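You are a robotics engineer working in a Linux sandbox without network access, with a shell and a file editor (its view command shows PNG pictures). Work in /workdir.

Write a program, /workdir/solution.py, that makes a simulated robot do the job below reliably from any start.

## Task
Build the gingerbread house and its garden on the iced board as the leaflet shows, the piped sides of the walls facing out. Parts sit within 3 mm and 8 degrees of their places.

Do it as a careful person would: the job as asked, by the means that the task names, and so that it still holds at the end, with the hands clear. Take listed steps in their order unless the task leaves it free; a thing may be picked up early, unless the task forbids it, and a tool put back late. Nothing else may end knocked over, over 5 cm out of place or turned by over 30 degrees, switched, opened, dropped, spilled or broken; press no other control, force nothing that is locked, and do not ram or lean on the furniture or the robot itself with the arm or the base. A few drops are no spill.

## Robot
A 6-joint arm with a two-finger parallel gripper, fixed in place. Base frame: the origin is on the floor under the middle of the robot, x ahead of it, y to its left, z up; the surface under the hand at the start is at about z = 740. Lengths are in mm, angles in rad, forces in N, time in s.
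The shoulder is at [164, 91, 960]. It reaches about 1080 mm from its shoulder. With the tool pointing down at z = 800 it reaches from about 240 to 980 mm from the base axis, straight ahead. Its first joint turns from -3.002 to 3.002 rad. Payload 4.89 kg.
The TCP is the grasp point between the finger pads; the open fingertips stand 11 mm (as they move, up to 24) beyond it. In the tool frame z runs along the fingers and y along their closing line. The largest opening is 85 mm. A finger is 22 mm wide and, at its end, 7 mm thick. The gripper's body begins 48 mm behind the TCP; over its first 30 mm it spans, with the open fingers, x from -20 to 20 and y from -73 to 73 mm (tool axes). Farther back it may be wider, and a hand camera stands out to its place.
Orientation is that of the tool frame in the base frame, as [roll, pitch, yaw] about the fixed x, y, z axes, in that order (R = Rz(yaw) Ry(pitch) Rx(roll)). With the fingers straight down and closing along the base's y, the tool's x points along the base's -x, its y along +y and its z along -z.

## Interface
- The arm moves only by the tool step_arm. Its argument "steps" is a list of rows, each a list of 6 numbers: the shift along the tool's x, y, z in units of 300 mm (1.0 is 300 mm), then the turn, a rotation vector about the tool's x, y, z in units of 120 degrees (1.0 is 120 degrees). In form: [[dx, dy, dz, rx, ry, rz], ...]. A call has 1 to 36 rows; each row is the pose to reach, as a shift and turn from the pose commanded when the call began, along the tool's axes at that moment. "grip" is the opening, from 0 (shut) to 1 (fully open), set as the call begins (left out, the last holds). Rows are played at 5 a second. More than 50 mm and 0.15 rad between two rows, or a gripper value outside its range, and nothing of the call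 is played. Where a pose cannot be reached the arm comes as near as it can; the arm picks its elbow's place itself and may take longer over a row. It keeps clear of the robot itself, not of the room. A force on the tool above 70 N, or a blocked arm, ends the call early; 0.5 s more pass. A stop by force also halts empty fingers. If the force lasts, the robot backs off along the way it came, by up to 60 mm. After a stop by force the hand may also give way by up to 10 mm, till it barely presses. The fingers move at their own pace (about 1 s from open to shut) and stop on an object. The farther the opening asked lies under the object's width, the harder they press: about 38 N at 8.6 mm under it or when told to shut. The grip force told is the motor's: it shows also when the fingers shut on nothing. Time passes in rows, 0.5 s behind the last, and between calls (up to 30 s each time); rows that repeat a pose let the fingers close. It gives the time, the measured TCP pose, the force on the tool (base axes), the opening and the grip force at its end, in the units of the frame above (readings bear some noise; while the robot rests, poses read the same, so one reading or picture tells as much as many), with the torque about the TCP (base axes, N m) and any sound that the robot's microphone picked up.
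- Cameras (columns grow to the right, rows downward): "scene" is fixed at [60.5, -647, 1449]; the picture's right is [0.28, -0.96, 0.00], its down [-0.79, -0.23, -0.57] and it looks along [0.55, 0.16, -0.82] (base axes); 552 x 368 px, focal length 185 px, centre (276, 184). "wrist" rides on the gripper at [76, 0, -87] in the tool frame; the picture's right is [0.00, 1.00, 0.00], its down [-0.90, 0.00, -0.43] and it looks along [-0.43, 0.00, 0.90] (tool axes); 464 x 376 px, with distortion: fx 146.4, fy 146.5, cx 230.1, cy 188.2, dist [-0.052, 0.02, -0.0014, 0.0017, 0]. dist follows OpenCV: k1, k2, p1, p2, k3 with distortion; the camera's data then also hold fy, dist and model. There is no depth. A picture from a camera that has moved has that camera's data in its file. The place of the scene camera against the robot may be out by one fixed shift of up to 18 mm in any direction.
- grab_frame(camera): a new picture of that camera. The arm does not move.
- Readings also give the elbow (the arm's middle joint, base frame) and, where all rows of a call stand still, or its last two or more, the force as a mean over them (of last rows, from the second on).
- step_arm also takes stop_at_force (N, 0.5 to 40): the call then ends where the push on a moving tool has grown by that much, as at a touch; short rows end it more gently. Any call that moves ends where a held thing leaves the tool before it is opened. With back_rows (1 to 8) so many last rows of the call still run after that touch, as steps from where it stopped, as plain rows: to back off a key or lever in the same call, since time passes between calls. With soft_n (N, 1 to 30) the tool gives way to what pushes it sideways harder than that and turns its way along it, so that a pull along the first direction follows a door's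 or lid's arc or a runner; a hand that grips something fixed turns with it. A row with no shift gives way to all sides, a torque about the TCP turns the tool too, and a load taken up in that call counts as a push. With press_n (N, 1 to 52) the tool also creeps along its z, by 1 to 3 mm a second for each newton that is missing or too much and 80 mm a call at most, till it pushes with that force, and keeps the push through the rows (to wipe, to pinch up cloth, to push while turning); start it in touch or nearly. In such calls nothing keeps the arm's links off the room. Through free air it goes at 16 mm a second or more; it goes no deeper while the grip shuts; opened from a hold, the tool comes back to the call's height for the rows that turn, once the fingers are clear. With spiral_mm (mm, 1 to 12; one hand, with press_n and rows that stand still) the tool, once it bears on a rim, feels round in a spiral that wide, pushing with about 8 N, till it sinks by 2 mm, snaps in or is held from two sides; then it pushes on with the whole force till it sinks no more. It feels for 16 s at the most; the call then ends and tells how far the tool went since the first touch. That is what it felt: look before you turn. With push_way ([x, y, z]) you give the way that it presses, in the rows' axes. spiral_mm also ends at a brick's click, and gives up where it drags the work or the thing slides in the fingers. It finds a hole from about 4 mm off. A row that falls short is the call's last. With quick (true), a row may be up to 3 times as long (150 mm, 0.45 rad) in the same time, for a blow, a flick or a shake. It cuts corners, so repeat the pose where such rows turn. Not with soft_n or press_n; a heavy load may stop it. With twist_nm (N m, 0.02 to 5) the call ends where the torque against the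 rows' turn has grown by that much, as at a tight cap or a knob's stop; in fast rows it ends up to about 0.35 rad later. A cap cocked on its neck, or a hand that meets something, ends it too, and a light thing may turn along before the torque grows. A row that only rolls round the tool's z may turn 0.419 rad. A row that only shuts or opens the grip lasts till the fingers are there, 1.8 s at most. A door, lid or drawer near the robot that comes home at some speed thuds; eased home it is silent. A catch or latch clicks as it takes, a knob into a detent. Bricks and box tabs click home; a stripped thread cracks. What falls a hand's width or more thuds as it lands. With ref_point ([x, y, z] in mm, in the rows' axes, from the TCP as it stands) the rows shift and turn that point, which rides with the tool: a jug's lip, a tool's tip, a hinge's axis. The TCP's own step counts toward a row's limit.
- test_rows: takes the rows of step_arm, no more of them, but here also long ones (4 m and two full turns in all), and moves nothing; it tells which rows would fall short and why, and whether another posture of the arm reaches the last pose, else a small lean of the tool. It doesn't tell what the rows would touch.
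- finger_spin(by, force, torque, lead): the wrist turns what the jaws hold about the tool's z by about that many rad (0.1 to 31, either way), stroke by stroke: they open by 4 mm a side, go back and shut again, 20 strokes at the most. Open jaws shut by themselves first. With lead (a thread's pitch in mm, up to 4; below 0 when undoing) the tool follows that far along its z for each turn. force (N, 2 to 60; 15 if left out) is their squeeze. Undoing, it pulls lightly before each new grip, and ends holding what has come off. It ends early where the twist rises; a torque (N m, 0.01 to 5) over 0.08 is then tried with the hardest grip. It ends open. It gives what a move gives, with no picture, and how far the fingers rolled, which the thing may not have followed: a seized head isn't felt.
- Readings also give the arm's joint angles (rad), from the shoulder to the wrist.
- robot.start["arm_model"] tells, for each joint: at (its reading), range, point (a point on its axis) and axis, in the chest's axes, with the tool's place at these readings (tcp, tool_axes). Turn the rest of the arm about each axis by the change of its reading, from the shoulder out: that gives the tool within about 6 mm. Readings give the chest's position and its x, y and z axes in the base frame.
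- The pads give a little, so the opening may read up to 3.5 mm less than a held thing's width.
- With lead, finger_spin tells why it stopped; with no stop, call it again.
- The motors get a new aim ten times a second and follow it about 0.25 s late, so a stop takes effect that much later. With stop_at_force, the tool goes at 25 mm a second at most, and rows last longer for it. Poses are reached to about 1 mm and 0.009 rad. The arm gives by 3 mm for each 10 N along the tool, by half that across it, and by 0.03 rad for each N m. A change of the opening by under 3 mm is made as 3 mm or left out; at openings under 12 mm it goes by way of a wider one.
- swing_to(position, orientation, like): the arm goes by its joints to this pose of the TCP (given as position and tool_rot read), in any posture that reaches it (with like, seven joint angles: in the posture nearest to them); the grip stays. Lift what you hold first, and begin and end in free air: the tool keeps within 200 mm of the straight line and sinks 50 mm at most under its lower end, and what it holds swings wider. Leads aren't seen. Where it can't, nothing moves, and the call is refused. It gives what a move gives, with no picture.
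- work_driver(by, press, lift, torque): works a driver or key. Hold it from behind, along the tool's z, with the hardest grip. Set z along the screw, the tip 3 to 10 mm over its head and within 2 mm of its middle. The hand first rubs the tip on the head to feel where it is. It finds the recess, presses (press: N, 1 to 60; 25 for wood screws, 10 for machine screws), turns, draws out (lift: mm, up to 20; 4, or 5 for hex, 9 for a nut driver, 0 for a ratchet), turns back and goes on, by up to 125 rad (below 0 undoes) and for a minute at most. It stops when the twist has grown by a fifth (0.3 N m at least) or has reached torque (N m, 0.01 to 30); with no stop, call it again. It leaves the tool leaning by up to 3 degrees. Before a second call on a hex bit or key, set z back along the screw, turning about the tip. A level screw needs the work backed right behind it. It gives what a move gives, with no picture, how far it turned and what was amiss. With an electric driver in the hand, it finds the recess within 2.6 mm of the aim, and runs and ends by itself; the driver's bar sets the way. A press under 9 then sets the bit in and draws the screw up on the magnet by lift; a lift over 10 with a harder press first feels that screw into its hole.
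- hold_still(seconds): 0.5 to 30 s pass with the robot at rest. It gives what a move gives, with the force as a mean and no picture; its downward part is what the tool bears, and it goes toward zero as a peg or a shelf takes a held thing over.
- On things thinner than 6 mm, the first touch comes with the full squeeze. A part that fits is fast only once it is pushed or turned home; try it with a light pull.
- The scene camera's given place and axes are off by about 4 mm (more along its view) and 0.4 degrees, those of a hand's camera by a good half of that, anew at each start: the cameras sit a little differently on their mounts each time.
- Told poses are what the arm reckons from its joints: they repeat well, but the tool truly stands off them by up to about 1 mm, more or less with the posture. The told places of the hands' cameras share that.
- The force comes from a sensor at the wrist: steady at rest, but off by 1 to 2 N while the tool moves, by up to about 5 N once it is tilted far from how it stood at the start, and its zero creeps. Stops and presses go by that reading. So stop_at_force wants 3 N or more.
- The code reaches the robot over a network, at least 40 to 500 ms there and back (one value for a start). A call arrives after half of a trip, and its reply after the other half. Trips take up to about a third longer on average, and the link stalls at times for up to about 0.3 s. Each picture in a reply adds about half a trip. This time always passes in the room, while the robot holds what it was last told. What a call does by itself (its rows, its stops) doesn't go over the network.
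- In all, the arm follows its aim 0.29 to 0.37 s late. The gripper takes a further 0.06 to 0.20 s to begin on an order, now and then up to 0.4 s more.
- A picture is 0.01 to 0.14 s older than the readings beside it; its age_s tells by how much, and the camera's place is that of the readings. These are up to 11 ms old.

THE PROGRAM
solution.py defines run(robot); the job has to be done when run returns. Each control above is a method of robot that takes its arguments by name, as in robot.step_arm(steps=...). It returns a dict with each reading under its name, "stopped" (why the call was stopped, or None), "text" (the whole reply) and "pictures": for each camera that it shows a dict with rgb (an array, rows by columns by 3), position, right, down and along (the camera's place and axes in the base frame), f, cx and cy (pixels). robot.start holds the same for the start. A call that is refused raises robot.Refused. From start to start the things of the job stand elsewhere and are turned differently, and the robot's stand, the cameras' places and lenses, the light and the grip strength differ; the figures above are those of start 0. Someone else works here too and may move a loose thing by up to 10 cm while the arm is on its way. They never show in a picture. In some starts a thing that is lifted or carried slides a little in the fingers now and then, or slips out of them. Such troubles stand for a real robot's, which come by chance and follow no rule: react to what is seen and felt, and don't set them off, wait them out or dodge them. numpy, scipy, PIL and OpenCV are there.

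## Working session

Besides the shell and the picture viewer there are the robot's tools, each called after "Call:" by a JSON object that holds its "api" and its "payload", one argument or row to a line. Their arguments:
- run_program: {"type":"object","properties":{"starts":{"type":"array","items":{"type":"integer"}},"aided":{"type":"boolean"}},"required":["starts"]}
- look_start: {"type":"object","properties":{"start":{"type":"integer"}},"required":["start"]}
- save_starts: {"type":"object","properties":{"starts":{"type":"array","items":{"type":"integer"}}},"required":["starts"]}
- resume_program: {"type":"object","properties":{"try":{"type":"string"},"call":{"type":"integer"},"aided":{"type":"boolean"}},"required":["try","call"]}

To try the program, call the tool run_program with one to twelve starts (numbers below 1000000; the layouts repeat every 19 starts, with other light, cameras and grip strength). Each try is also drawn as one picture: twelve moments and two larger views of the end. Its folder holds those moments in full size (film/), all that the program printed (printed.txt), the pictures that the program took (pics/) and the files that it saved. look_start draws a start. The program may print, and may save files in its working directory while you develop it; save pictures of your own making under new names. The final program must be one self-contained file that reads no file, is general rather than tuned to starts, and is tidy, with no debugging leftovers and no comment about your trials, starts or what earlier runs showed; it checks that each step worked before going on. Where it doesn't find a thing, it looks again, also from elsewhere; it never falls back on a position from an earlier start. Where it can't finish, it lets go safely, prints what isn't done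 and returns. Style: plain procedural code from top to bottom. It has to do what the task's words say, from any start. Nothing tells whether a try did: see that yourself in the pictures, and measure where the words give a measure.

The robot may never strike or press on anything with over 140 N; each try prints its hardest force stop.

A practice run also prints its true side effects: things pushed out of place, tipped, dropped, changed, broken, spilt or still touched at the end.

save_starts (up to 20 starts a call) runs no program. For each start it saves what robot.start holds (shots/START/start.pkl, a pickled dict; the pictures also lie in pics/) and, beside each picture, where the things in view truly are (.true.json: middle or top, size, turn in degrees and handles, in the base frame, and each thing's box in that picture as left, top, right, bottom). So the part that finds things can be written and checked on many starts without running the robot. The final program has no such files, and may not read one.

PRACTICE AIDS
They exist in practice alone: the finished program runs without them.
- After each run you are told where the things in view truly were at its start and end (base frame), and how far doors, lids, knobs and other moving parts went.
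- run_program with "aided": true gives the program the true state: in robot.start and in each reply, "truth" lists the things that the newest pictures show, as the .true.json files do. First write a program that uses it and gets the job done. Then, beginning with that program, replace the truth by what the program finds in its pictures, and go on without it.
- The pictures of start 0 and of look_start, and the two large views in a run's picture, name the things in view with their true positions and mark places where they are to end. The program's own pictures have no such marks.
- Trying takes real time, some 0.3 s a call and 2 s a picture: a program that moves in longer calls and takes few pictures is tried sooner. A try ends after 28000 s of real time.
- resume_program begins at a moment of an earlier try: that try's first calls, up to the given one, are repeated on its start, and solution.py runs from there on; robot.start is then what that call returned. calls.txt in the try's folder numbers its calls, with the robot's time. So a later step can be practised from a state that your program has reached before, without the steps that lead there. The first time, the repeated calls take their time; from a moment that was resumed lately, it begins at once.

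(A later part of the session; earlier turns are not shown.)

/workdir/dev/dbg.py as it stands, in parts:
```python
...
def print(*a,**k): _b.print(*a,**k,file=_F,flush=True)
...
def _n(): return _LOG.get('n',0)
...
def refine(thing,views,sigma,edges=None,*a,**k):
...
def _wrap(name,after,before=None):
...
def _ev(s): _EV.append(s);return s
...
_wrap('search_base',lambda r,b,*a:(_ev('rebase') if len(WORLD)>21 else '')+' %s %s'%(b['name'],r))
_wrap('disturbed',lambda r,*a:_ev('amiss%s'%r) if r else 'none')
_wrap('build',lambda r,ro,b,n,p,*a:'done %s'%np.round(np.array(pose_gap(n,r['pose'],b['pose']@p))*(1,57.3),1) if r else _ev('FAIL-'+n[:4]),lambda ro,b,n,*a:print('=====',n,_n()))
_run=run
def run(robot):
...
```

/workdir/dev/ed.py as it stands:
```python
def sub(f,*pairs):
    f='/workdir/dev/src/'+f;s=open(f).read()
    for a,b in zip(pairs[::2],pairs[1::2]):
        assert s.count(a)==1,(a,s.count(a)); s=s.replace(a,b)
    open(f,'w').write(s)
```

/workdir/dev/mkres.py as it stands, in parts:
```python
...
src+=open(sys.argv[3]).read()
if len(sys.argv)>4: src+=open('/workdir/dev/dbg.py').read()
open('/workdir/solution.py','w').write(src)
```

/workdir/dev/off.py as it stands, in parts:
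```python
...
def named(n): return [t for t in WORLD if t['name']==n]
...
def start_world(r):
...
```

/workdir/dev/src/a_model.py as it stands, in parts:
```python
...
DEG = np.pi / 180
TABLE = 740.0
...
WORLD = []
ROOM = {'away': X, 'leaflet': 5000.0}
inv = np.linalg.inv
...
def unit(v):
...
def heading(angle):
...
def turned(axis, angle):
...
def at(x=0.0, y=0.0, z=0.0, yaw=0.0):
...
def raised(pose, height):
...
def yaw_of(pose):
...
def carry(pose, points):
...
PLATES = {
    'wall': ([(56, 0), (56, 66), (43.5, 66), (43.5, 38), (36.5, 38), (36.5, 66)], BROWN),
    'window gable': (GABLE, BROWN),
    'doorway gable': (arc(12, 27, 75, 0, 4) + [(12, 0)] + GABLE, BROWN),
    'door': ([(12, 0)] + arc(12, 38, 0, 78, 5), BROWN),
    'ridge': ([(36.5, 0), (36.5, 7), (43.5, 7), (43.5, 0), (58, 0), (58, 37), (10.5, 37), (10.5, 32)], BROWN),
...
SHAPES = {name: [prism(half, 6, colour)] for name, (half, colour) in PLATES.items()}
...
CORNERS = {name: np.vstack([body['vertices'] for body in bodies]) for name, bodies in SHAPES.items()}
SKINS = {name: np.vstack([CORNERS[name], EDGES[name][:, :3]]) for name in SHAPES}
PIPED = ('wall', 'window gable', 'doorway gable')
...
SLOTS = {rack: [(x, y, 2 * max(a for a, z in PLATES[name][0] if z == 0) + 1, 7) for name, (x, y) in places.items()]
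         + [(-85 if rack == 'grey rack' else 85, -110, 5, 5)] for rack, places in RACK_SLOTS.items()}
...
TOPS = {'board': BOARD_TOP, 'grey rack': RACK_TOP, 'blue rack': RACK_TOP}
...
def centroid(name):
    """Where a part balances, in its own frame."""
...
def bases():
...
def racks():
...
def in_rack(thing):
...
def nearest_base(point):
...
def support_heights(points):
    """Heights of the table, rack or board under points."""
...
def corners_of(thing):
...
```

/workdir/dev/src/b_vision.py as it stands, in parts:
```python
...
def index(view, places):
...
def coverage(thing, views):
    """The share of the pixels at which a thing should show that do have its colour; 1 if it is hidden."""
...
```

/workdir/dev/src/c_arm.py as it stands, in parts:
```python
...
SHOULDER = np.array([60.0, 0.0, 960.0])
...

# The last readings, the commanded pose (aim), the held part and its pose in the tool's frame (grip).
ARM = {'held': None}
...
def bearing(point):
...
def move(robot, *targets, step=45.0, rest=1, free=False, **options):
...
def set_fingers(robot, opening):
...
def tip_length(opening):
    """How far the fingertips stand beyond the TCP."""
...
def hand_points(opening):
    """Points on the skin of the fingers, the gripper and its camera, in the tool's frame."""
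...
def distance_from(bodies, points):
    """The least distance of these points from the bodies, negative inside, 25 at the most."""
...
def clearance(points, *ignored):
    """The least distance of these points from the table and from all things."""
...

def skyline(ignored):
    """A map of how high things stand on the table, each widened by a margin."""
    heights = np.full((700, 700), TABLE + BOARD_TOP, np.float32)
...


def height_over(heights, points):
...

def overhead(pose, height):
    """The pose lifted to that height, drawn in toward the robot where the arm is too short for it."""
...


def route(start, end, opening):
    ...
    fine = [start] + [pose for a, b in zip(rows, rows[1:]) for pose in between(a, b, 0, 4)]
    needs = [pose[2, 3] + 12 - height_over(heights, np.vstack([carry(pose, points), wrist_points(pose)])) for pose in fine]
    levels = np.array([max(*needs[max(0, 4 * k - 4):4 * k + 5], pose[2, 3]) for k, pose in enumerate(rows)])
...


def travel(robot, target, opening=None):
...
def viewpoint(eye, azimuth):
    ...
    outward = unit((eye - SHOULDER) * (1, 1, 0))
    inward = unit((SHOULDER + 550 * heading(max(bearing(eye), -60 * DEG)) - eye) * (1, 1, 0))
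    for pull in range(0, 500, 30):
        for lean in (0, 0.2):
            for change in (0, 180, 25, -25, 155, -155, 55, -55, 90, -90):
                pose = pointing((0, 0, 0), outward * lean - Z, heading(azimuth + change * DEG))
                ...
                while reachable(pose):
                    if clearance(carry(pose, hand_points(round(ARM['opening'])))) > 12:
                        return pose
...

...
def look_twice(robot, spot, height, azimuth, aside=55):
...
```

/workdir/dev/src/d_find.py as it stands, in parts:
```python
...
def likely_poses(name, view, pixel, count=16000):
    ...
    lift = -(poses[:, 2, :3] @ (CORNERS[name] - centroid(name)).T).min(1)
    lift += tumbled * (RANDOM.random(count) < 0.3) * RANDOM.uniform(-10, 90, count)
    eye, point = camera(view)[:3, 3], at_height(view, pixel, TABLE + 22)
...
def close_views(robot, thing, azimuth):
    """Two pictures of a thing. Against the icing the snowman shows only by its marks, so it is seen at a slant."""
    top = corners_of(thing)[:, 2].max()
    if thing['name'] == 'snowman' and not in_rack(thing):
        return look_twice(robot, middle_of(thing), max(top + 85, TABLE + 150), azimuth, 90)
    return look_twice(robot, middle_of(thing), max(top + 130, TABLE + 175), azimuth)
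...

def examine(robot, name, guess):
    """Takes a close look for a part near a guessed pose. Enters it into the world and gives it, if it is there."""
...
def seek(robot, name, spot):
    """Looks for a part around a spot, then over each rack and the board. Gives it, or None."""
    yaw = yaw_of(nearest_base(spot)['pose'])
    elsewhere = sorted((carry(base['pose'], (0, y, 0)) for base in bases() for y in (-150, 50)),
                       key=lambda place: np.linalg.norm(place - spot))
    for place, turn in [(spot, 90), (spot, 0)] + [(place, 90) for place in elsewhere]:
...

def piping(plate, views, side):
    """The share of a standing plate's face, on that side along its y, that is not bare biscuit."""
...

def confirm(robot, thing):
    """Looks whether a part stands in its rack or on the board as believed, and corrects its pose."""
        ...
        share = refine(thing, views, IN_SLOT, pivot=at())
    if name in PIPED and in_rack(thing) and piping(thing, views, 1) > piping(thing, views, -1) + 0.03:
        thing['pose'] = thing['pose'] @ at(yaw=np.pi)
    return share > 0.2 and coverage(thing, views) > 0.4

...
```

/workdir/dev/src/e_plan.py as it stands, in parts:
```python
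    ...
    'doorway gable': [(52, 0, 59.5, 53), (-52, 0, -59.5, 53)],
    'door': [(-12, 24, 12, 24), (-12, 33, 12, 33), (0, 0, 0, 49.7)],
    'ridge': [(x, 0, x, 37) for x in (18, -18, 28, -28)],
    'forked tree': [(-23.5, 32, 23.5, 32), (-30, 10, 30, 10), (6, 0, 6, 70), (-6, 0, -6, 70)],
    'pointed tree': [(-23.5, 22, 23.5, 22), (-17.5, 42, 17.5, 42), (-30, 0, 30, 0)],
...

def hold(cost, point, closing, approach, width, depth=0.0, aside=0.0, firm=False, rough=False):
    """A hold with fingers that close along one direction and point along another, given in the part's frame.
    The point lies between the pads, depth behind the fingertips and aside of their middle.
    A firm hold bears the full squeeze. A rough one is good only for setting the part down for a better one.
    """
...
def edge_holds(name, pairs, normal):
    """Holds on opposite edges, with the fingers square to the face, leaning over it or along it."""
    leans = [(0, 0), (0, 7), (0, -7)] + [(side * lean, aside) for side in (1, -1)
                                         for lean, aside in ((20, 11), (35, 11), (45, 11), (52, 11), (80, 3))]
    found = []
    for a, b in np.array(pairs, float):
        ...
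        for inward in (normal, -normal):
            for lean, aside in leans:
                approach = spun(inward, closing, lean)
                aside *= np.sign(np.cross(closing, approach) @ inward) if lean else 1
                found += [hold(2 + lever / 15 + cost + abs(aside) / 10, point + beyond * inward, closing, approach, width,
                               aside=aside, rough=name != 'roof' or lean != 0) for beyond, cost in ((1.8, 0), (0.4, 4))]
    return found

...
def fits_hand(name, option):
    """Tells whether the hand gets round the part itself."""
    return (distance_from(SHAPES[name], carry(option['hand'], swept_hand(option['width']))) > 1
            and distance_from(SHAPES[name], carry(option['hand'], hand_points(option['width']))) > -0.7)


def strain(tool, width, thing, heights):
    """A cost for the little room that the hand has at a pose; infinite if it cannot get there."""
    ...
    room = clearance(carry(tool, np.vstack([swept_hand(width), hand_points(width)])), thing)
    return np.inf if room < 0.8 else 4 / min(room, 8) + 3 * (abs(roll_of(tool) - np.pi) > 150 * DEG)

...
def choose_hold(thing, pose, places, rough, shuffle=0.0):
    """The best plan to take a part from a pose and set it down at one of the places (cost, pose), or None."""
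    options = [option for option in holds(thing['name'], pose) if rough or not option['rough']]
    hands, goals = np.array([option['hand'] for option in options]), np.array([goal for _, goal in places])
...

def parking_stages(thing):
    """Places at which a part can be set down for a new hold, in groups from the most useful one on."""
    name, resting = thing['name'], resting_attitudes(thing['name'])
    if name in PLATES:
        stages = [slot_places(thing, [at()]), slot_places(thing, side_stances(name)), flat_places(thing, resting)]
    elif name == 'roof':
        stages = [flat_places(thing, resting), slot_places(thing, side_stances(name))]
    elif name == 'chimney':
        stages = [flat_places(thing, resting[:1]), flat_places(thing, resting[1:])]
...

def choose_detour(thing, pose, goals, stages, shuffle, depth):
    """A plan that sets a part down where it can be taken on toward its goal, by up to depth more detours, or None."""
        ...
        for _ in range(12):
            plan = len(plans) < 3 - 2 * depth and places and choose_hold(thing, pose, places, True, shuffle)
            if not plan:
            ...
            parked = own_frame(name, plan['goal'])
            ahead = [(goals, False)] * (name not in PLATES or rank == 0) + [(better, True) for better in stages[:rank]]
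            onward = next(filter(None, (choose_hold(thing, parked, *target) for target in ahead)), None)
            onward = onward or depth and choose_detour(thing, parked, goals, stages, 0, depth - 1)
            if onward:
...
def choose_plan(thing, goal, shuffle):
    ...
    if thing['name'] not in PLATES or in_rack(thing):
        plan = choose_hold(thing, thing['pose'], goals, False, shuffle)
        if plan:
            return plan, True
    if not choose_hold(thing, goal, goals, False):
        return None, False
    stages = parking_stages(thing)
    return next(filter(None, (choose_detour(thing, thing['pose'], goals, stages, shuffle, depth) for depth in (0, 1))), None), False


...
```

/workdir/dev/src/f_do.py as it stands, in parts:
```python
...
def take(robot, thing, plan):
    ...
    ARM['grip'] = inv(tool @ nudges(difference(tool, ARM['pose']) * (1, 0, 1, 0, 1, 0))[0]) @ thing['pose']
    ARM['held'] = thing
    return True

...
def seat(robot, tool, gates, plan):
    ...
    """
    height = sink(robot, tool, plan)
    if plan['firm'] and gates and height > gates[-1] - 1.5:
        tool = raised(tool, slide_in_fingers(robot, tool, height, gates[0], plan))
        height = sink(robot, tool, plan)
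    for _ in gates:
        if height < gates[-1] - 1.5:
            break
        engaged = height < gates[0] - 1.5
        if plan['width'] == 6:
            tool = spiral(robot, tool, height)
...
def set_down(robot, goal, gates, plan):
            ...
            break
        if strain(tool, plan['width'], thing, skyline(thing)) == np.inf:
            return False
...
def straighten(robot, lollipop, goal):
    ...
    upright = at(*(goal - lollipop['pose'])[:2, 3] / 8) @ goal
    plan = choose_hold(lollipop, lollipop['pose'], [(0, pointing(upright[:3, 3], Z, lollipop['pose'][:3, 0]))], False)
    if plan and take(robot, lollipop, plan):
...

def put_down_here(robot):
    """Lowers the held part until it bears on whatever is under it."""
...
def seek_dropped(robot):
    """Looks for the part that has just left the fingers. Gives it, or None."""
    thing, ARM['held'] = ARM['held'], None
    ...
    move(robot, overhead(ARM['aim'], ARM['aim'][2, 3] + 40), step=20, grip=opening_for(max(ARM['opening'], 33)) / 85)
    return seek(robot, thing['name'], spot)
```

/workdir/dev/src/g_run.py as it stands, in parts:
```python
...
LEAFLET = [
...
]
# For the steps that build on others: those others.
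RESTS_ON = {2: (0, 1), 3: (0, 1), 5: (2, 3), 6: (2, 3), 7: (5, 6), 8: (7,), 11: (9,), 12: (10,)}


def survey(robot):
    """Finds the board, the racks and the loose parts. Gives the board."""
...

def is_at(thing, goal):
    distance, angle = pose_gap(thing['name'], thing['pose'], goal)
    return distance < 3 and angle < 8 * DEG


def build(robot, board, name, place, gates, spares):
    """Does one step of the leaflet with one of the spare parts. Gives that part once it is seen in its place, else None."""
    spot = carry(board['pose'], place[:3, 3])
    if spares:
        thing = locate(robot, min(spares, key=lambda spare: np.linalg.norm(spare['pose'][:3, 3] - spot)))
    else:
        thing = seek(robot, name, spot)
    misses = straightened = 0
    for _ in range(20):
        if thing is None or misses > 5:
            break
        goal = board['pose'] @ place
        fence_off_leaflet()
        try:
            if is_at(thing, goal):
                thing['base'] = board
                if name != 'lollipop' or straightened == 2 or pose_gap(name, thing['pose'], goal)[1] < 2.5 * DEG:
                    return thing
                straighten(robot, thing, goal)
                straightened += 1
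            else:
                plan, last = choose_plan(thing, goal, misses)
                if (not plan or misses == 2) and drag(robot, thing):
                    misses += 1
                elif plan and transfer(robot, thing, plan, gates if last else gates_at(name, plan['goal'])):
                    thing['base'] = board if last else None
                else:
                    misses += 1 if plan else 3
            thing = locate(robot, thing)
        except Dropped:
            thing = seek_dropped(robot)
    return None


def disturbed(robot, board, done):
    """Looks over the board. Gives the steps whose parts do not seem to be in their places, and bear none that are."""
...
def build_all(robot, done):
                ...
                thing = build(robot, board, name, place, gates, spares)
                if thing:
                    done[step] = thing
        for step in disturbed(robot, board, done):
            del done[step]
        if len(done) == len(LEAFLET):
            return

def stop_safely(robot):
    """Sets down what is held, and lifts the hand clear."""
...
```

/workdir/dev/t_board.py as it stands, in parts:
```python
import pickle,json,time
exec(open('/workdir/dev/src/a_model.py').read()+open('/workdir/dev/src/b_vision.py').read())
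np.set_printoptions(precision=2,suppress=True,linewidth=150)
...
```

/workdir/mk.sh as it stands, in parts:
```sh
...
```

View /workdir/m.png

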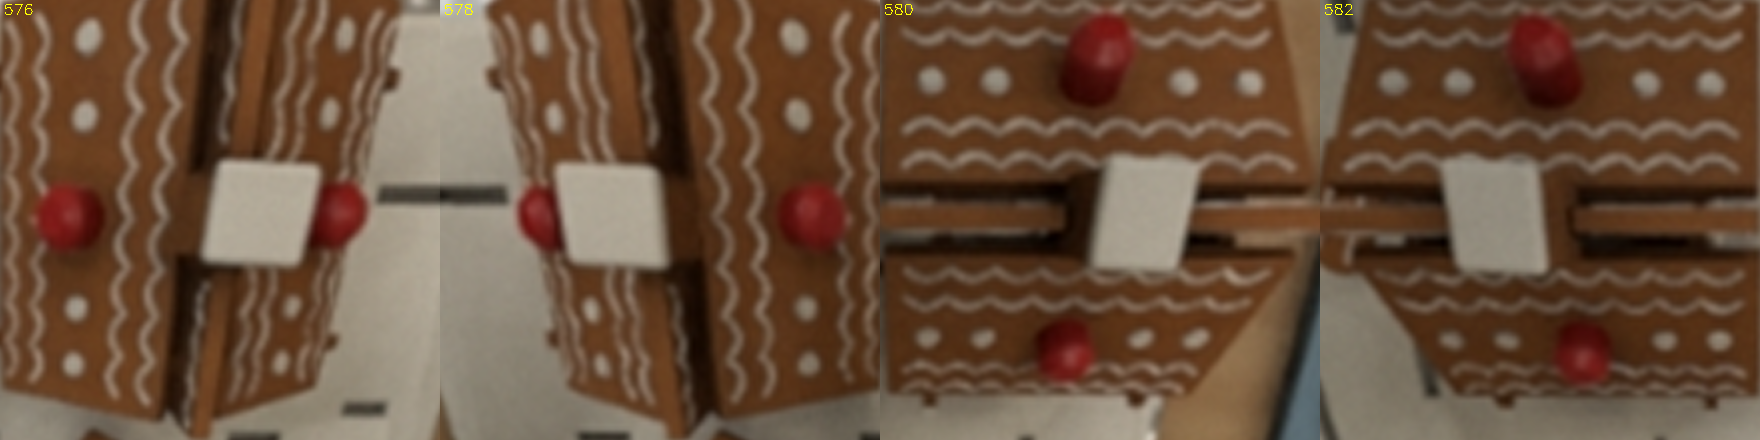

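```bash
cd /workdir && cp -r dev/src dev/src_old6 && python - <<'E'
exec(open('dev/ed.py').read())
sub('a_model.py',"ROOM = {'away': X, 'leaflet': 5000.0}","ROOM = {'away': X, 'leaflet': 5000.0, 'missing': set()}")
sub('c_arm.py',
'''def skyline(ignored):
    """A map of how high things stand on the table, each widened by a margin."""''',
'''def skyline(ignored):
    """A map of how high things stand on the table, each widened by a margin."""''',
'''    needs = [pose[2, 3] + 12 - height_over(heights,''','''    needs = [pose[2, 3] + headroom() - height_over(heights,''',
'''def overhead(pose, height):''','''def headroom():
    """How far to keep over all that is known: more while a part is missing, which may lie on top of it."""
    return 50 if ROOM['missing'] else 12


def overhead(pose, height):''',
'''    inward = unit((SHOULDER + 550 * heading(max(bearing(eye), -60 * DEG)) - eye) * (1, 1, 0))
''','''    inward = unit((SHOULDER + 550 * heading(max(bearing(eye), -60 * DEG)) - eye) * (1, 1, 0))
    hand = hand_points(round(ARM['opening']))
    hand = np.vstack([hand, hand + (headroom() - 12) * Z])
''',
'''clearance(carry(pose, hand_points(round(ARM['opening'])))) > 12''','''clearance(carry(pose, hand)) > 12''')
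sub('d_find.py',
"RANDOM.uniform(-10, 90, count)","RANDOM.uniform(-10, 120, count)",
'''    """Two pictures of a thing. Against the icing the snowman shows only by its marks, so it is seen at a slant."""
    top = corners_of(thing)[:, 2].max()
    if thing['name'] == 'snowman' and not in_rack(thing):
''','''    """Two pictures of a thing; at a slant for the snowman's marks, and for what would else have the roofs behind it."""
    top = corners_of(thing)[:, 2].max()
    if thing['name'] == 'snowman' and not in_rack(thing) or thing['name'] in ('ridge', 'chimney') and top > TABLE + 115:
''',
'''    if name in PLATES:
        stand_in_slot(thing, views)
    return thing
''','''    if name in PLATES:
        stand_in_slot(thing, views)
        face_by_piping(thing, views)
    return thing
''',
'''    yaw = yaw_of(nearest_base(spot)['pose'])
''','''    yaw = yaw_of(nearest_base(spot)['pose'])
    ROOM['missing'].add(name)
''',
'''            if thing:
                return thing
    return None
''','''            if thing:
                ROOM['missing'].discard(name)
                return thing
    return None
''',
'''    if name in PIPED and in_rack(thing) and piping(thing, views, 1) > piping(thing, views, -1) + 0.03:
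        thing['pose'] = thing['pose'] @ at(yaw=np.pi)
''','''    if in_rack(thing):
        face_by_piping(thing, views)
''')
s=open('dev/src/d_find.py').read()
a=s.index('def piping('); b=s.index('def confirm(')
pip=s[a:b]; s=s[:a]+s[b:]
s=s.replace('def examine(',pip+'''def face_by_piping(plate, views):
    """Turns the pose of a standing plate that is piped on one side only, if that side shows at its back."""
    if plate['name'] in PIPED and plate['pose'][2, 2] > 0.95 and piping(plate, views, 1) > piping(plate, views, -1) + 0.1:
        plate['pose'] = plate['pose'] @ at(yaw=np.pi)


def examine(''')
open('dev/src/d_find.py','w').write(s)

sub('e_plan.py',
"'forked tree': [(-23.5, 32, 23.5, 32), ","'forked tree': [(-23.5, 32, 23.5, 32), (-17.5, 52, 17.5, 52), ",
"firm=False, rough=False):","firm=False, rough=0):",
"A firm hold bears the full squeeze. A rough one is good only for setting the part down for a better one.",
"A firm hold bears the full squeeze. A rough one (1) is good only for setting the part down for a better one,\n    and one with the very corners of the fingers (2) is a last resort for that.",
'''    leans = [(0, 0), (0, 7), (0, -7)] + [(side * lean, aside) for side in (1, -1)
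                                         for lean, aside in ((20, 11), (35, 11), (45, 11), (52, 11), (80, 3))]
''','''    # The lean, how far aside and behind the fingertips the edge's middle lies, and the cost.
    tips = [(0, aside, depth, cost) for aside in (0, 7, -7) for depth, cost in ((1.8, 0), (0.4, 4))]
    deep = [(lean, aside, depth, cost) for lean in (35, 45, 52, 80) for aside in (0, 5) for depth, cost in ((7, 0), (4.5, 2))]
    corners = [(lean, 11 - 1.8 * np.sin(lean * DEG), 1.8 * np.cos(lean * DEG), 0) for lean in (20, 35, 45, 52)]
    ways = tips + [(side * lean, side * aside, depth, cost) for side in (1, -1) for lean, aside, depth, cost in deep + corners]
''',
'''            for lean, aside in leans:
                approach = spun(inward, closing, lean)
                aside *= np.sign(np.cross(closing, approach) @ inward) if lean else 1
                found += [hold(2 + lever / 15 + cost + abs(aside) / 10, point + beyond * inward, closing, approach, width,
                               aside=aside, rough=name != 'roof' or lean != 0) for beyond, cost in ((1.8, 0), (0.4, 4))]
''','''            found += [hold(2 + lever / 15 + cost + abs(aside) / 10, point, closing, spun(inward, closing, -lean), width, depth, aside,
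                           rough=2 if abs(aside) > 8 else int(name != 'roof' or lean != 0)) for lean, aside, depth, cost in ways]
''',
'''def strain(tool, width, thing, heights):''','''def strain(tool, width, thing, heights, least=0.8):''',
'''    return np.inf if room < 0.8 else 4 / min(room, 8)''','''    return np.inf if room < least else 4 / np.clip(room, 0.8, 8)''',
"if rough or not option['rough']]","if option['rough'] <= rough]",
'''def parking_stages(thing):''','''def overhanging_places(thing):
    """The free places on the racks and the board at which a flat plate stands out over the edge, for a deep hold."""
    spots = [(rack, at(x, -150)) for rack in racks() for x in (-90, -30, 30, 90)]
    spots += [(rack, at(130 * side, -105, 0, side * np.pi / 2)) for rack in racks() for side in (1, -1)]
    spots += [(base, at(x, -120)) for base in bases() if base['name'] == 'board' for x in (-60, 0, 60)]
    return [place for attitude in resting_attitudes(thing['name']) for base, edge in spots for yaw in range(0, 360, 90)
            for place in if_free(thing, base, 2 * (base['name'] == 'board'), base['pose'] @ edge
                                 @ at(0, 6, TOPS[base['name']] + 3, yaw * DEG) @ attitude @ at(*-centroid(thing['name'])))]


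def parking_stages(thing):''',
"slot_places(thing, side_stances(name)), flat_places(thing, resting)]\n    elif name == 'roof'","slot_places(thing, side_stances(name)), overhanging_places(thing)]\n    elif name == 'roof'",
"def choose_detour(thing, pose, goals, stages, shuffle, depth):","def choose_detour(thing, pose, goals, stages, shuffle, rough, depth):",
"choose_hold(thing, pose, places, True, shuffle)","choose_hold(thing, pose, places, rough, shuffle)",
"ahead = [(goals, False)] * (name not in PLATES or rank == 0) + [(better, True) for","ahead = [(goals, 0)] * (name not in PLATES or rank == 0) + [(better, rough) for",
"choose_detour(thing, parked, goals, stages, 0, depth - 1)","choose_detour(thing, parked, goals, stages, 0, rough, depth - 1)",
"plan = choose_hold(thing, thing['pose'], goals, False, shuffle)","plan = choose_hold(thing, thing['pose'], goals, 0, shuffle)",
"if not choose_hold(thing, goal, goals, False):","if not choose_hold(thing, goal, goals, 0):",
'''    return next(filter(None, (choose_detour(thing, thing['pose'], goals, stages, shuffle, depth) for depth in (0, 1))), None), False
''','''    detours = (choose_detour(thing, thing['pose'], goals, stages, shuffle, rough, depth) for rough in (1, 2) for depth in (0, 1))
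    return next(filter(None, detours), None), False


def choose_parking(thing):
    """A plan that sets a part down out of the way, or None."""
    return next(filter(None, (choose_hold(thing, thing['pose'], places, 1) for places in parking_stages(thing))), None)
''')
sub('f_do.py',
'''        if height < gates[-1] - 1.5:
            break
        engaged = height < gates[0] - 1.5
''','''        if height < gates[-1] - inside:
            break
        engaged = height < gates[0] - inside
''',
'''    height = sink(robot, tool, plan)
    if plan['firm'] and gates''','''    height, inside = sink(robot, tool, plan), 5 if plan['rough'] else 1.5
    if plan['firm'] and gates''',
'''        height = sink(robot, tool, plan)
    return True
''','''        height = sink(robot, tool, plan)
    return not gates or height < gates[0] - inside
''',
"strain(tool, plan['width'], thing, skyline(thing)) == np.inf","strain(tool, plan['width'], thing, skyline(thing), -2) == np.inf",
"lollipop['pose'][:3, 0]))], False)","lollipop['pose'][:3, 0]))], 0)",
'''def put_down_here(robot):''','''def put_aside(robot, thing):
    """Moves a part that is in the way to a free place."""
    thing = locate(robot, thing)
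    if thing:
        plan = choose_parking(thing)
        if plan and transfer(robot, thing, plan, gates_at(thing['name'], plan['goal'])) or drag(robot, thing):
            locate(robot, thing)


def put_down_here(robot):''',
'''    """Looks for the part that has just left the fingers. Gives it, or None."""''','''    """Looks for the part that has just left the fingers."""''',
'''    return seek(robot, thing['name'], spot)''','''    seek(robot, thing['name'], spot)''')
s=open('dev/src/g_run.py').read()
a=s.index('def is_at('); b=s.index('def stop_safely(')
s=s[:a]+'''def is_at(thing, goal):
    distance, angle = pose_gap(thing['name'], thing['pose'], goal)
    return distance < 3 and angle < 8 * DEG


def unused(done):
    """The parts that are known and not built in."""
    return [thing for thing in WORLD if thing['name'] not in SLOTS and all(thing is not used for used in done.values())]


def clear_way(robot, board, step, done):
    """Takes off what has to come after a step, and moves other parts away from its place."""
    for later in sorted(done, reverse=True):
        if step in COMES_AFTER.get(later, ()):
            put_aside(robot, done.pop(later))
    name, place, _ = LEAFLET[step]
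    column = np.vstack([carry(board['pose'] @ raised(place, height), SKINS[name]) for height in (0, 30, 60)])
    for thing in unused(done):
        if thing['name'] != name and distance_from(SHAPES[thing['name']], carry(inv(thing['pose']), column)) < 15:
            put_aside(robot, thing)


def choose_part(robot, name, goal, done, turn):
    """Finds a part for a step: the nearest one, or in turn the others. Gives it, or None."""
    spares = sorted((thing for thing in unused(done) if thing['name'] == name),
                    key=lambda spare: np.linalg.norm((spare['pose'] - goal)[:3, 3]))
    if spares:
        return locate(robot, spares[turn % len(spares)])
    return seek(robot, name, goal[:3, 3])


def build(robot, board, step, done, setbacks):
    """Does one step of the leaflet. Tells whether its part has been seen in its place."""
    name, place, gates = LEAFLET[step]
    clear_way(robot, board, step, done)
    thing = choose_part(robot, name, board['pose'] @ place, done, setbacks // FAILURE)
    misses = straightened = 0
    for _ in range(20):
        if thing is None or misses > 5:
            break
        goal = board['pose'] @ place
        fence_off_leaflet()
        if is_at(thing, goal):
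            thing['base'] = board
            if name != 'lollipop' or straightened == 2 or pose_gap(name, thing['pose'], goal)[1] < 2.5 * DEG:
                done[step] = thing
                return True
            straighten(robot, thing, goal)
            straightened += 1
        else:
            plan, last = choose_plan(thing, goal, misses + setbacks % FAILURE // 2)
            if (not plan or misses == 2) and drag(robot, thing):
                misses += 1
            elif plan and transfer(robot, thing, plan, gates if last else gates_at(name, plan['goal'])):
                thing['base'] = board if last else None
            else:
                misses += 1 if plan else 3
        thing = locate(robot, thing)
    return False


def review(robot, board, done):
    """Looks over the board. Opens the steps again whose parts are no longer in their places, and gives them."""
    for _ in range(2):
        views = [view for y in (-70, 50)
                 for view in look_twice(robot, carry(board['pose'], (0, y, 0)), TABLE + 290, yaw_of(board['pose']) + np.pi / 2)]
        if fit_base(board, views, 2) or not find_again(robot, board):
            break
    amiss = []
    for step in sorted(done, reverse=True):
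        name, place, gates = LEAFLET[step]
        if gates and any(step in COMES_AFTER.get(other, ()) for other in done):
            continue
        thing = done[step]
        refine(thing, views, FREE * (1, 1, 1, 0.3, 0.3, 0.3))
        if coverage(thing, views) < 0.35 or not is_at(thing, board['pose'] @ place):
            thing = done[step] = locate(robot, thing)
            if thing and is_at(thing, board['pose'] @ place):
                thing['base'] = board
            else:
                del done[step]
                amiss.append(step)
    return amiss


def build_all(robot, done):
    """Follows the leaflet. A step that cannot be done at once is tried again after the others."""
    board, setbacks = survey(robot), np.zeros(len(LEAFLET), int)
    while True:
        steps = [step for step in range(len(LEAFLET)) if step not in done and setbacks[step] < 3 * FAILURE
                 and all(other in done for other in COMES_AFTER.get(step, ()))]
        step = min(steps, key=lambda step: setbacks[step] // FAILURE, default=None)
        try:
            if not steps:
                amiss = review(robot, board, done)
                if not amiss:
                    return
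                setbacks[amiss] += FAILURE // 2
            elif not build(robot, board, step, done, setbacks[step]):
                setbacks[step] += FAILURE
        except Dropped:
            setbacks[step] += 1
            seek_dropped(robot, board['pose'] @ LEAFLET[step][1])
            review(robot, board, done)


'''+s[b:]
s=s.replace('''# For the steps that build on others: those others.
RESTS_ON = {2: (0, 1), 3: (0, 1), 5: (2, 3), 6: (2, 3), 7: (5, 6), 8: (7,), 11: (9,), 12: (10,)}
''','''# For the steps that build on others: those others.
COMES_AFTER = {2: (0, 1), 3: (0, 1), 5: (2, 3), 6: (2, 3), 7: (5, 6), 8: (5, 6, 7), 11: (9,), 12: (10,)}
# A failed go at a step counts as so many setbacks, a drop as one.
FAILURE = 8
''')
open('dev/src/g_run.py','w').write(s)
E
grep -n "def edge_holds" -A16 dev/src/e_plan.py
```

```text
52:def edge_holds(name, pairs, normal):
53-    """Holds on opposite edges, with the fingers square to the face, leaning over it or along it."""
54-    # The lean, how far aside and behind the fingertips the edge's middle lies, and the cost.
55-    tips = [(0, aside, depth, cost) for aside in (0, 7, -7) for depth, cost in ((1.8, 0), (0.4, 4))]
56-    deep = [(lean, aside, depth, cost) for lean in (35, 45, 52, 80) for aside in (0, 5) for depth, cost in ((7, 0), (4.5, 2))]
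57-    corners = [(lean, 11 - 1.8 * np.sin(lean * DEG), 1.8 * np.cos(lean * DEG), 0) for lean in (20, 35, 45, 52)]
58-    ways = tips + [(side * lean, side * aside, depth, cost) for side in (1, -1) for lean, aside, depth, cost in deep + corners]
59-    found = []
60-    for a, b in np.array(pairs, float):
61-        closing, width, point = unit(b - a), np.linalg.norm(b - a), (a + b) / 2
62-        lever = np.linalg.norm(np.cross(centroid(name) - point, closing))
63-        for inward in (normal, -normal):
64-            found += [hold(2 + lever / 15 + cost + abs(aside) / 10, point, closing, spun(inward, closing, -lean), width, depth, aside,
65-                           rough=2 if abs(aside) > 8 else int(name != 'roof' or lean != 0)) for lean, aside, depth, cost in ways]
66-    return found
67-
68-
```

```bash
cd /workdir && python - <<'E'
exec(open('dev/ed.py').read())
sub('f_do.py',
'''    """Looks for the part that has just left the fingers."""''','''    """Looks for the part that has just left the fingers; at last at its goal, where it may have fallen into place."""''',
'''    seek(robot, thing['name'], spot)''','''    if not seek(robot, thing['name'], spot) and examine(robot, thing['name'], ARM['goal']):
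        ROOM['missing'].discard(thing['name'])''',
"    ARM['held'] = thing\n    return True","    ARM['held'], ARM['goal'] = thing, plan['goal']\n    return True")
sub('g_run.py',"seek_dropped(robot, board['pose'] @ LEAFLET[step][1])","seek_dropped(robot)")
sub('c_arm.py',"the held part and its pose in the tool's frame (grip).","the held part, its pose in the tool's frame (grip) and its goal.")
s=open('dev/dbg.py').read()
s=s.replace("_wrap('disturbed',","_wrap('put_aside',lambda r,ro,t:_ev('aside-'+t['name'][:4]))\n_wrap('review',")
a=s.index("_wrap('build',"); b=s.index("_run=run")
s=s[:a]+"""_wrap('build',lambda r,ro,b,k,d,*a:'done %s'%np.round(np.array(pose_gap(LEAFLET[k][0],d[k]['pose'],b['pose']@LEAFLET[k][1]))*(1,57.3),1) if r else _ev('FAIL-'+LEAFLET[k][0][:4]),lambda ro,b,k,*a:print('=====',LEAFLET[k][0],_n()))
"""+s[b:]
open('dev/dbg.py','w').write(s)
E
cat > dev/t_flat.py <<'E'
exec(open('dev/off.py').read())
R=np.random.default_rng(int(sys.argv[2]))
for step in map(int,sys.argv[3:]):
    name,place,gates=LEAFLET[step]
    for rep in range(2):
        board=start_world(sys.argv[1]); used=[]
        for n,p,g in LEAFLET[:step+1]:
            t=min([t for t in named(n) if not any(t is u for u in used)],key=lambda s:np.linalg.norm(s['pose'][:3,3]-carry(board['pose'],p[:3,3]))); used.append(t); t['pose']=board['pose']@p; t['base']=board
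        t['base']=None
        while True:
            b=bases()[R.integers(3)]; q=carry(b['pose'],(R.uniform(-160,160),R.uniform(-190,0),0)); q[2]=support_heights([q])[0]+3
            t['pose']=at(*q,R.uniform(0,7))@resting_attitudes(name)[R.integers(2)]@at(*-centroid(name))
            if freedom(t,t['pose'])>20 and clearance(carry(raised(t['pose'],1),SKINS[name]),t)>0: break
        out=[]
        for k in range(5):
            t0=time.time(); p,d=choose_plan(t,board['pose']@place,0)
            if not p: out.append('NONE %.0fs'%(time.time()-t0)); break
            lean=np.degrees(np.arccos(min(1,abs(p['pinch'][1,2]))))
            out.append('r%d w%.0f l%.0f c%.0f>%s %.0fs'%(p['rough'],p['width'],lean,p['cost'],'goal' if d else 'up' if p['goal'][2,2]>.99 else 'flat' if abs(p['goal'][2,1])>.99 else 'side',time.time()-t0))
            if d: break
            t['pose']=p['goal']; t['base']=nearest_base(t['pose'][:3,3]) if t['pose'][2,2]>.99 else None
        print(name,'z%.0f'%q[2],' | '.join(out),flush=True)
E
(python dev/t_flat.py 033_start247 1 0 2 4 7 9 11 13 14 18 > /tmp/a.txt 2>&1 & python dev/t_flat.py 033_start256 2 1 3 4 7 10 12 13 15 19 > /tmp/b.txt 2>&1; wait); cat /tmp/a.txt /tmp/b.txt
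```

```text
wall z763 r1 w66 l0 c11>flat 8s | r1 w66 l52 c12>side 1s | r0 w6 l90 c11>up 1s | r0 w6 l90 c2>goal 0s
wall z763 r1 w66 l0 c10>flat 7s | r1 w66 l45 c12>side 1s | r0 w6 l90 c11>up 1s | r0 w6 l90 c2>goal 0s
window gable z763 r2 w54 l52 c17>side 2s | r0 w6 l90 c6>up 0s | r0 w6 l90 c2>goal 0s
window gable z763 r2 w54 l52 c17>side 2s | r0 w6 l90 c6>up 0s | r0 w6 l90 c2>goal 0s
door z763 r1 w50 l0 c10>flat 12s | r1 w24 l35 c17>up 1s | r0 w6 l90 c4>goal 0s
door z757 r1 w50 l0 c10>flat 16s | r1 w24 l35 c17>up 1s | r0 w6 l90 c4>goal 1s
ridge z763 r1 w37 l0 c9>flat 6s | r1 w37 l52 c13>side 2s | r0 w6 l90 c11>up 3s | r0 w6 l90 c5>goal 1s
ridge z763 r1 w37 l0 c9>flat 4s | r1 w37 l35 c14>side 2s | r0 w6 l90 c13>up 4s | r0 w6 l90 c5>goal 1s
forked tree z757 r1 w60 l0 c9>flat 5s | r1 w60 l0 c6>flat 6s | r1 w60 l0 c6>flat 6s | r1 w60 l0 c6>flat 6s | r1 w60 l0 c6>flat 6s
forked tree z763 r1 w60 l0 c10>flat 20s | r1 w60 l0 c6>flat 12s | r1 w60 l0 c6>flat 6s | r1 w60 l0 c6>flat 5s | r1 w60 l0 c6>flat 6s
pointed tree z757 r1 w35 l0 c11>flat 10s | r1 w35 l45 c12>up 3s | r0 w6 l90 c6>goal 1s
pointed tree z757 r1 w35 l0 c9>flat 4s | r1 w35 l45 c12>up 3s | r0 w6 l90 c6>goal 1s
snowman z757 r1 w20 l0 c10>flat 13s | r1 w20 l52 c11>up 1s | r0 w6 l90 c2>goal 0s
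snowman z757 r1 w20 l0 c9>flat 13s | r1 w20 l45 c10>up 1s | r0 w6 l90 c2>goal 0s
man z757 r1 w20 l0 c9>flat 9s | r1 w42 l45 c12>up 1s | r0 w6 l90 c2>goal 0s
man z757 r1 w20 l0 c9>flat 9s | r1 w42 l45 c12>up 1s | r0 w6 l90 c2>goal 0s
fence z757 r1 w38 l0 c9>flat 20s | r1 w38 l52 c11>side 2s | r0 w6 l90 c9>up 1s | r0 w6 l90 c3>goal 0s
fence z757 r1 w38 l0 c9>flat 20s | r1 w38 l52 c11>side 2s | r0 w6 l90 c9>up 1s | r0 w6 l90 c3>goal 0s
wall z763 r1 w66 l0 c10>flat 3s | r1 w66 l52 c11>side 2s | r0 w6 l90 c11>up 1s | r0 w6 l90 c2>goal 0s
wall z763 r1 w66 l0 c10>flat 5s | r1 w66 l52 c14>side 1s | r0 w6 l90 c11>up 1s | r0 w6 l90 c2>goal 0s
doorway gable z763 r2 w54 l52 c18>side 1s | r0 w6 l90 c6>up 1s | r0 w6 l90 c2>goal 0s
doorway gable z763 r2 w54 l52 c18>side 1s | r0 w6 l90 c6>up 1s | r0 w6 l90 c2>goal 0s
door z763 r1 w50 l0 c11>flat 18s | r1 w24 l35 c16>up 2s | r0 w6 l90 c4>goal 1s
door z757 r1 w50 l0 c9>flat 15s | r1 w24 l35 c17>up 2s | r0 w6 l90 c4>goal 1s
ridge z743 r1 w37 l0 c9>flat 4s | r1 w37 l45 c11>side 2s | r0 w6 l90 c11>up 3s | r0 w6 l90 c5>goal 1s
ridge z757 r1 w37 l0 c8>flat 3s | r1 w37 l45 c11>side 2s | r0 w6 l90 c11>up 4s | r0 w6 l90 c5>goal 1s
forked tree z757 r1 w60 l0 c8>flat 8s | r1 w60 l0 c6>flat 9s | r1 w60 l0 c6>flat 9s | r1 w60 l0 c6>flat 9s | r1 w60 l0 c6>flat 9s
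forked tree z757 r1 w60 l0 c8>flat 8s | r1 w60 l0 c6>flat 8s | r1 w60 l0 c6>flat 8s | r1 w60 l0 c6>flat 7s | r1 w60 l0 c6>flat 7s
pointed tree z757 r1 w35 l0 c9>flat 5s | r1 w35 l35 c13>up 3s | r0 w6 l90 c6>goal 1s
pointed tree z757 r1 w35 l0 c9>flat 9s | r1 w35 l35 c13>up 3s | r0 w6 l90 c6>goal 1s
snowman z763 r1 w20 l0 c10>flat 7s | r1 w20 l35 c11>up 0s | r0 w6 l90 c2>goal 0s
snowman z763 r1 w20 l0 c10>flat 8s | r1 w20 l35 c11>up 0s | r0 w6 l90 c2>goal 0s
man z757 r1 w20 l0 c9>flat 13s | r1 w42 l45 c12>up 1s | r0 w6 l90 c2>goal 0s
man z757 r1 w20 l0 c9>flat 8s | r1 w42 l45 c12>up 1s | r0 w6 l90 c2>goal 0s
fence z757 r1 w38 l0 c9>flat 10s | r1 w38 l52 c11>side 2s | r0 w6 l90 c9>up 1s | r0 w6 l90 c3>goal 0s
fence z757 r1 w38 l0 c9>flat 6s | r1 w38 l52 c10>side 2s | r0 w6 l90 c9>up 1s | r0 w6 l90 c3>goal 0s
```

```bash
cd /workdir && python - <<'E'
exec(open('dev/ed.py').read())
sub('e_plan.py',
"for depth, cost in ((7, 0), (4.5, 2))]","for depth, cost in ((7, 0), (4.5, 1), (3, 2))]",
"'door': [(-12, 24, 12, 24), (-12, 33, 12, 33),","'door': [(-12, 24, 12, 24), (-12, 36, 12, 36),",
'''    return [place for attitude in resting_attitudes(thing['name']) for base, edge in spots for yaw in range(0, 360, 90)
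            for place in if_free(thing, base, 2 * (base['name'] == 'board'), base['pose'] @ edge
                                 @ at(0, 6, TOPS[base['name']] + 3, yaw * DEG) @ attitude @ at(*-centroid(thing['name'])))]
''','''    width, _, height = np.ptp(CORNERS[thing['name']], axis=0)
    stances = [turned(X, np.pi / 2) @ turned(Y, turn * DEG) @ at(yaw=flip) @ at(*-centroid(thing['name']))
               for turn in ((90, -90) if width > height else (0,)) for flip in (0, np.pi)]
    return [place for stance in stances for base, edge in spots
            for place in if_free(thing, base, 2 * (base['name'] == 'board'), base['pose'] @ edge @ at(0, 5, TOPS[base['name']] + 3) @ stance)]
''',
'''    """Tells whether the hand gets round the part itself."""
    return (distance_from(SHAPES[name], carry(option['hand'], swept_hand(option['width']))) > 1
            and distance_from(SHAPES[name], carry(option['hand'], hand_points(option['width']))) > -0.7)
''','''    """Tells whether the hand gets round the part itself."""
    width = option['width']
    tips = [(x, side * width / 2, tip_length(width)) for x in range(-11, 12, 2) for side in (1, -1)]
    return (distance_from(SHAPES[name], carry(option['hand'], swept_hand(width))) > 1
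            and distance_from(SHAPES[name], carry(option['hand'], np.vstack([hand_points(width), tips]))) > -0.7)
''')
exec(open('dev/off.py').read())
for name in PLATES:
    hs=[h for h in fixed_holds(name) if not h['firm'] and h['pinch'][1,2]>0 and h['rough']==1 and fits_hand(name,h)]
    d={}
    for h in hs:
        q=(inv(h['hand'])@h['pinch'])[:3,3]; lean=round(np.degrees(np.arccos(h['pinch'][1,2])))
        out=h['pinch'][:3,2]@unit(h['pinch'][:3,3]-centroid(name)+1e-9)
        if h['pinch'][0,3]>=0 and (lean==0 or lean==45 and out<0): d.setdefault((tuple(h['pinch'][[0,2],3].round().tolist()),lean),[]).append('%d/%.1f'%(round(q[0]),tip_length(h['width'])-q[2]))
    print(name,centroid(name)[2].round(1),'; '.join('%s l%d %s'%(k[0],k[1],' '.join(x for x in v if not x.endswith('0.4'))) for k,v in d.items() if name[:2] in('wi','fo','po','ma','sn')))
E
```

```text
wall 31.9 
window gable 37.7 
doorway gable 40.4 
door 23.7 
ridge 18.4 
forked tree 29.8 (0.0, 32.0) l0 -7/1.8; (0.0, 32.0) l45 0/3.0 5/4.5 5/3.0; (0.0, 52.0) l0 -7/1.8; (0.0, 52.0) l45 0/3.0 5/3.0; (0.0, 10.0) l0 0/1.8 7/1.8 -7/1.8; (0.0, 10.0) l45 0/7.0 0/4.5 0/3.0 -5/7.0 -5/4.5 -5/3.0; (6.0, 35.0) l0 0/1.8 7/1.8 -7/1.8; (6.0, 35.0) l45 0/7.0 0/4.5 0/3.0 -5/7.0 -5/4.5 -5/3.0
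pointed tree 29.4 (0.0, 22.0) l0 -7/1.8; (0.0, 42.0) l0 -7/1.8; (0.0, 42.0) l45 0/3.0 5/3.0; (0.0, 0.0) l0 0/1.8 7/1.8 -7/1.8; (0.0, 0.0) l45 0/7.0 0/4.5 0/3.0 -5/7.0 -5/4.5 -5/3.0
man 32.4 (0.0, 44.0) l0 0/1.8 7/1.8 -7/1.8; (0.0, 44.0) l45 0/7.0 0/4.5 0/3.0 5/7.0 5/4.5 5/3.0; (0.0, 15.0) l0 0/1.8 7/1.8 -7/1.8; (0.0, 15.0) l45 0/7.0 0/4.5 0/3.0 -5/7.0 -5/4.5 -5/3.0; (0.0, 58.0) l0 -7/1.8; (0.0, 58.0) l45 0/3.0 5/4.5 5/3.0; (0.0, 34.0) l0 0/1.8 7/1.8 -7/1.8; (0.0, 34.0) l45 0/7.0 0/4.5 0/3.0 -5/7.0 -5/4.5 -5/3.0
snowman 29.3 (0.0, 28.0) l0 0/1.8 7/1.8 -7/1.8; (0.0, 28.0) l45 0/7.0 0/4.5 0/3.0 -5/7.0 -5/4.5 -5/3.0; (0.0, 48.0) l0 0/1.8 -7/1.8; (0.0, 48.0) l45 0/7.0 0/4.5 0/3.0 5/7.0 5/4.5 5/3.0; (0.0, 32.0) l0 0/1.8 7/1.8 -7/1.8; (0.0, 32.0) l45 0/7.0 0/4.5 0/3.0 -5/7.0 -5/4.5 -5/3.0
fence 16.4 
```

```bash
cd /workdir && python - <<'E'
exec(open('dev/off.py').read())
name='window gable'
for pair in (((52,0,0),(59.5,0,53)),((56,0,0),(59.5,0,53)),((57.5,0,0),(59.5,0,53))):
  for h in edge_holds(name,[pair],Y):
    q=(inv(h['hand'])@h['pinch'])[:3,3]; lean=round(np.degrees(np.arccos(h['pinch'][1,2])))
    if lean==0 or lean==45 and h['pinch'][0,2]<0:
        w=h['width']; print(lean,'%d/%.1f'%(round(q[0]),tip_length(w)-q[2]),round(distance_from(SHAPES[name],carry(h['hand'],swept_hand(w))),1),round(distance_from(SHAPES[name],carry(h['hand'],hand_points(w))),2),int(fits_hand(name,h)),end=' | ')
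  print()
E
```

```text
0 0/1.8 3.2 -1.0 0 | 0 0/0.4 3.2 -1.0 0 | 0 7/1.8 4.0 -0.75 0 | 0 7/0.4 4.0 -0.75 0 | 0 -7/1.8 1.6 -1.8 0 | 0 -7/0.4 1.6 -2.3 0 | 45 0/7.0 3.2 -1.5 0 | 45 0/4.5 3.8 -1.25 0 | 45 0/3.0 3.8 -1.0 0 | 45 -5/7.0 3.3 -1.5 0 | 45 -5/4.5 3.8 -1.25 0 | 45 -5/3.0 3.8 -1.0 0 | 45 -10/1.3 4.0 -0.75 0 | 
0 0/1.8 3.8 -1.0 0 | 0 0/0.4 3.8 -1.0 0 | 0 7/1.8 4.2 -0.25 1 | 0 7/0.4 4.2 -0.25 1 | 0 -7/1.8 0.3 -1.8 0 | 0 -7/0.4 0.3 -2.6 0 | 45 0/7.0 3.9 -0.75 0 | 45 0/4.5 4.0 -0.75 0 | 45 0/3.0 4.3 -0.75 0 | 45 -5/7.0 3.9 -0.75 0 | 45 -5/4.5 4.2 -0.75 0 | 45 -5/3.0 4.2 -0.5 0 | 45 -10/1.3 4.5 -0.25 1 | 
0 0/1.8 4.0 -0.75 0 | 0 0/0.4 4.0 -0.75 0 | 0 7/1.8 4.5 0.9 1 | 0 7/0.4 4.5 0.9 1 | 0 -7/1.8 -0.2 -1.8 0 | 0 -7/0.4 -0.2 -2.6 0 | 45 0/7.0 4.0 -0.5 0 | 45 0/4.5 4.2 -0.5 1 | 45 0/3.0 4.4 -0.5 1 | 45 -5/7.0 4.1 -0.53 0 | 45 -5/4.5 4.2 -0.5 1 | 45 -5/3.0 4.4 -0.5 1 | 45 -10/1.3 4.8 -0.25 1 | 
```

```bash
cd /workdir && python - <<'E'
exec(open('dev/ed.py').read())
sub('e_plan.py',"tips]))) > -0.7)","tips]))) > -1.1)")
E
(python dev/t_flat.py 033_start247 1 2 4 9 11 18 > /tmp/a.txt 2>&1 & python dev/t_flat.py 033_start256 2 3 10 12 13 15 > /tmp/b.txt 2>&1; wait); cat /tmp/a.txt /tmp/b.txt | sed 's/ | r0 w6 l90 c[0-9]*>goal.*/ G/'
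cat > dev/x_flat.py <<'E'

# ======== practice only: lays each kind of plate flat on the board and has it recovered into a rack
def build_all(robot, done):
    board = survey(robot); R=np.random.default_rng()
    for step in KINDS:
        name, place, gates = LEAFLET[step]
        print('=====',name,_n())
        try:
            thing = choose_part(robot, name, board['pose'] @ place, done, 0)
            goal = board['pose'] @ at(R.uniform(-30,30), R.uniform(-30,10), 75, R.uniform(0,7)) @ turned(X, 40*DEG)
            plan = choose_hold(thing, thing['pose'], [(0, goal @ at(yaw=k*np.pi)) for k in (0,1)] + [(0, at(*goal[:3,3]) @ at(yaw=2.5) @ at(*-goal[:3,3]) @ goal)], 0)
            take(robot, thing, plan); thing['base']=None
            move(robot, raised(plan['tool'], 16), step=8, rest=0)
            travel(robot, raised(plan['goal'] @ inv(ARM['grip']),-25))
            set_fingers(robot, 20)
        except Dropped:
            seek_dropped(robot)
        misses=0
        for _ in range(9):
            mine=[t for t in WORLD if t['name']==name and not in_rack(t)]
            if not mine: _ev('OK-'+name[:4]); break
            thing=mine[0]
            try:
                plan, last = choose_plan(thing, board['pose'] @ place, misses)
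                if not plan: drag(robot, thing)
                elif not transfer(robot, thing, plan, gates_at(name, plan['goal'])): misses+=1
                locate(robot, thing)
            except Dropped:
                seek_dropped(robot)
        else:
            _ev('FAIL-'+name[:4]); return
KINDS=[2,11,9,4,14,13,18,7,0]
E
./mk.sh dev/x_flat.py
```

```text
window gable z763 r1 w54 l0 c16>flat 3s | r1 w54 l45 c16>side 1s | r0 w6 l90 c6>up 0s G
window gable z763 r1 w54 l0 c13>flat 2s | r1 w54 l45 c17>side 1s | r0 w6 l90 c6>up 1s G
door z763 r1 w24 l0 c10>flat 3s | r1 w24 l45 c11>up 3s G
door z757 r1 w24 l0 c11>flat 3s | r1 w24 l45 c11>up 3s G
forked tree z757 r1 w35 l0 c10>flat 5s | r1 w35 l45 c12>up 1s G
forked tree z757 r1 w35 l0 c9>flat 3s | r1 w35 l45 c11>up 1s G
pointed tree z757 r1 w35 l0 c10>flat 2s | r1 w35 l45 c11>up 3s G
pointed tree z757 r1 w35 l0 c10>flat 2s | r1 w35 l45 c11>up 3s G
fence z757 r1 w38 l0 c8>flat 4s | r1 w38 l45 c11>side 1s | r0 w6 l90 c9>up 1s G
fence z757 r1 w38 l0 c8>flat 5s | r1 w38 l35 c16>side 2s | r0 w6 l90 c9>up 1s G
doorway gable z763 r1 w54 l0 c12>flat 2s | r1 w54 l45 c19>side 1s | r0 w6 l90 c6>up 0s G
doorway gable z763 r1 w54 l0 c12>flat 4s | r1 w54 l45 c15>side 1s | r0 w6 l90 c6>up 1s G
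forked tree z763 r1 w35 l0 c10>flat 4s | r1 w35 l45 c13>up 1s G
forked tree z757 r1 w35 l0 c9>flat 4s | r1 w35 l45 c11>up 1s G
pointed tree z763 r1 w35 l0 c10>flat 2s | r1 w35 l45 c13>up 4s G
pointed tree z757 r1 w35 l0 c9>flat 2s | r1 w35 l45 c11>up 3s G
snowman z763 r1 w20 l0 c10>flat 3s | r1 w20 l45 c10>up 1s G
snowman z757 r1 w20 l0 c9>flat 2s | r1 w20 l45 c10>up 1s G
man z763 r1 w42 l0 c10>flat 2s | r1 w42 l45 c12>up 1s G
man z757 r1 w42 l0 c9>flat 2s | r1 w42 l35 c12>up 0s G
```

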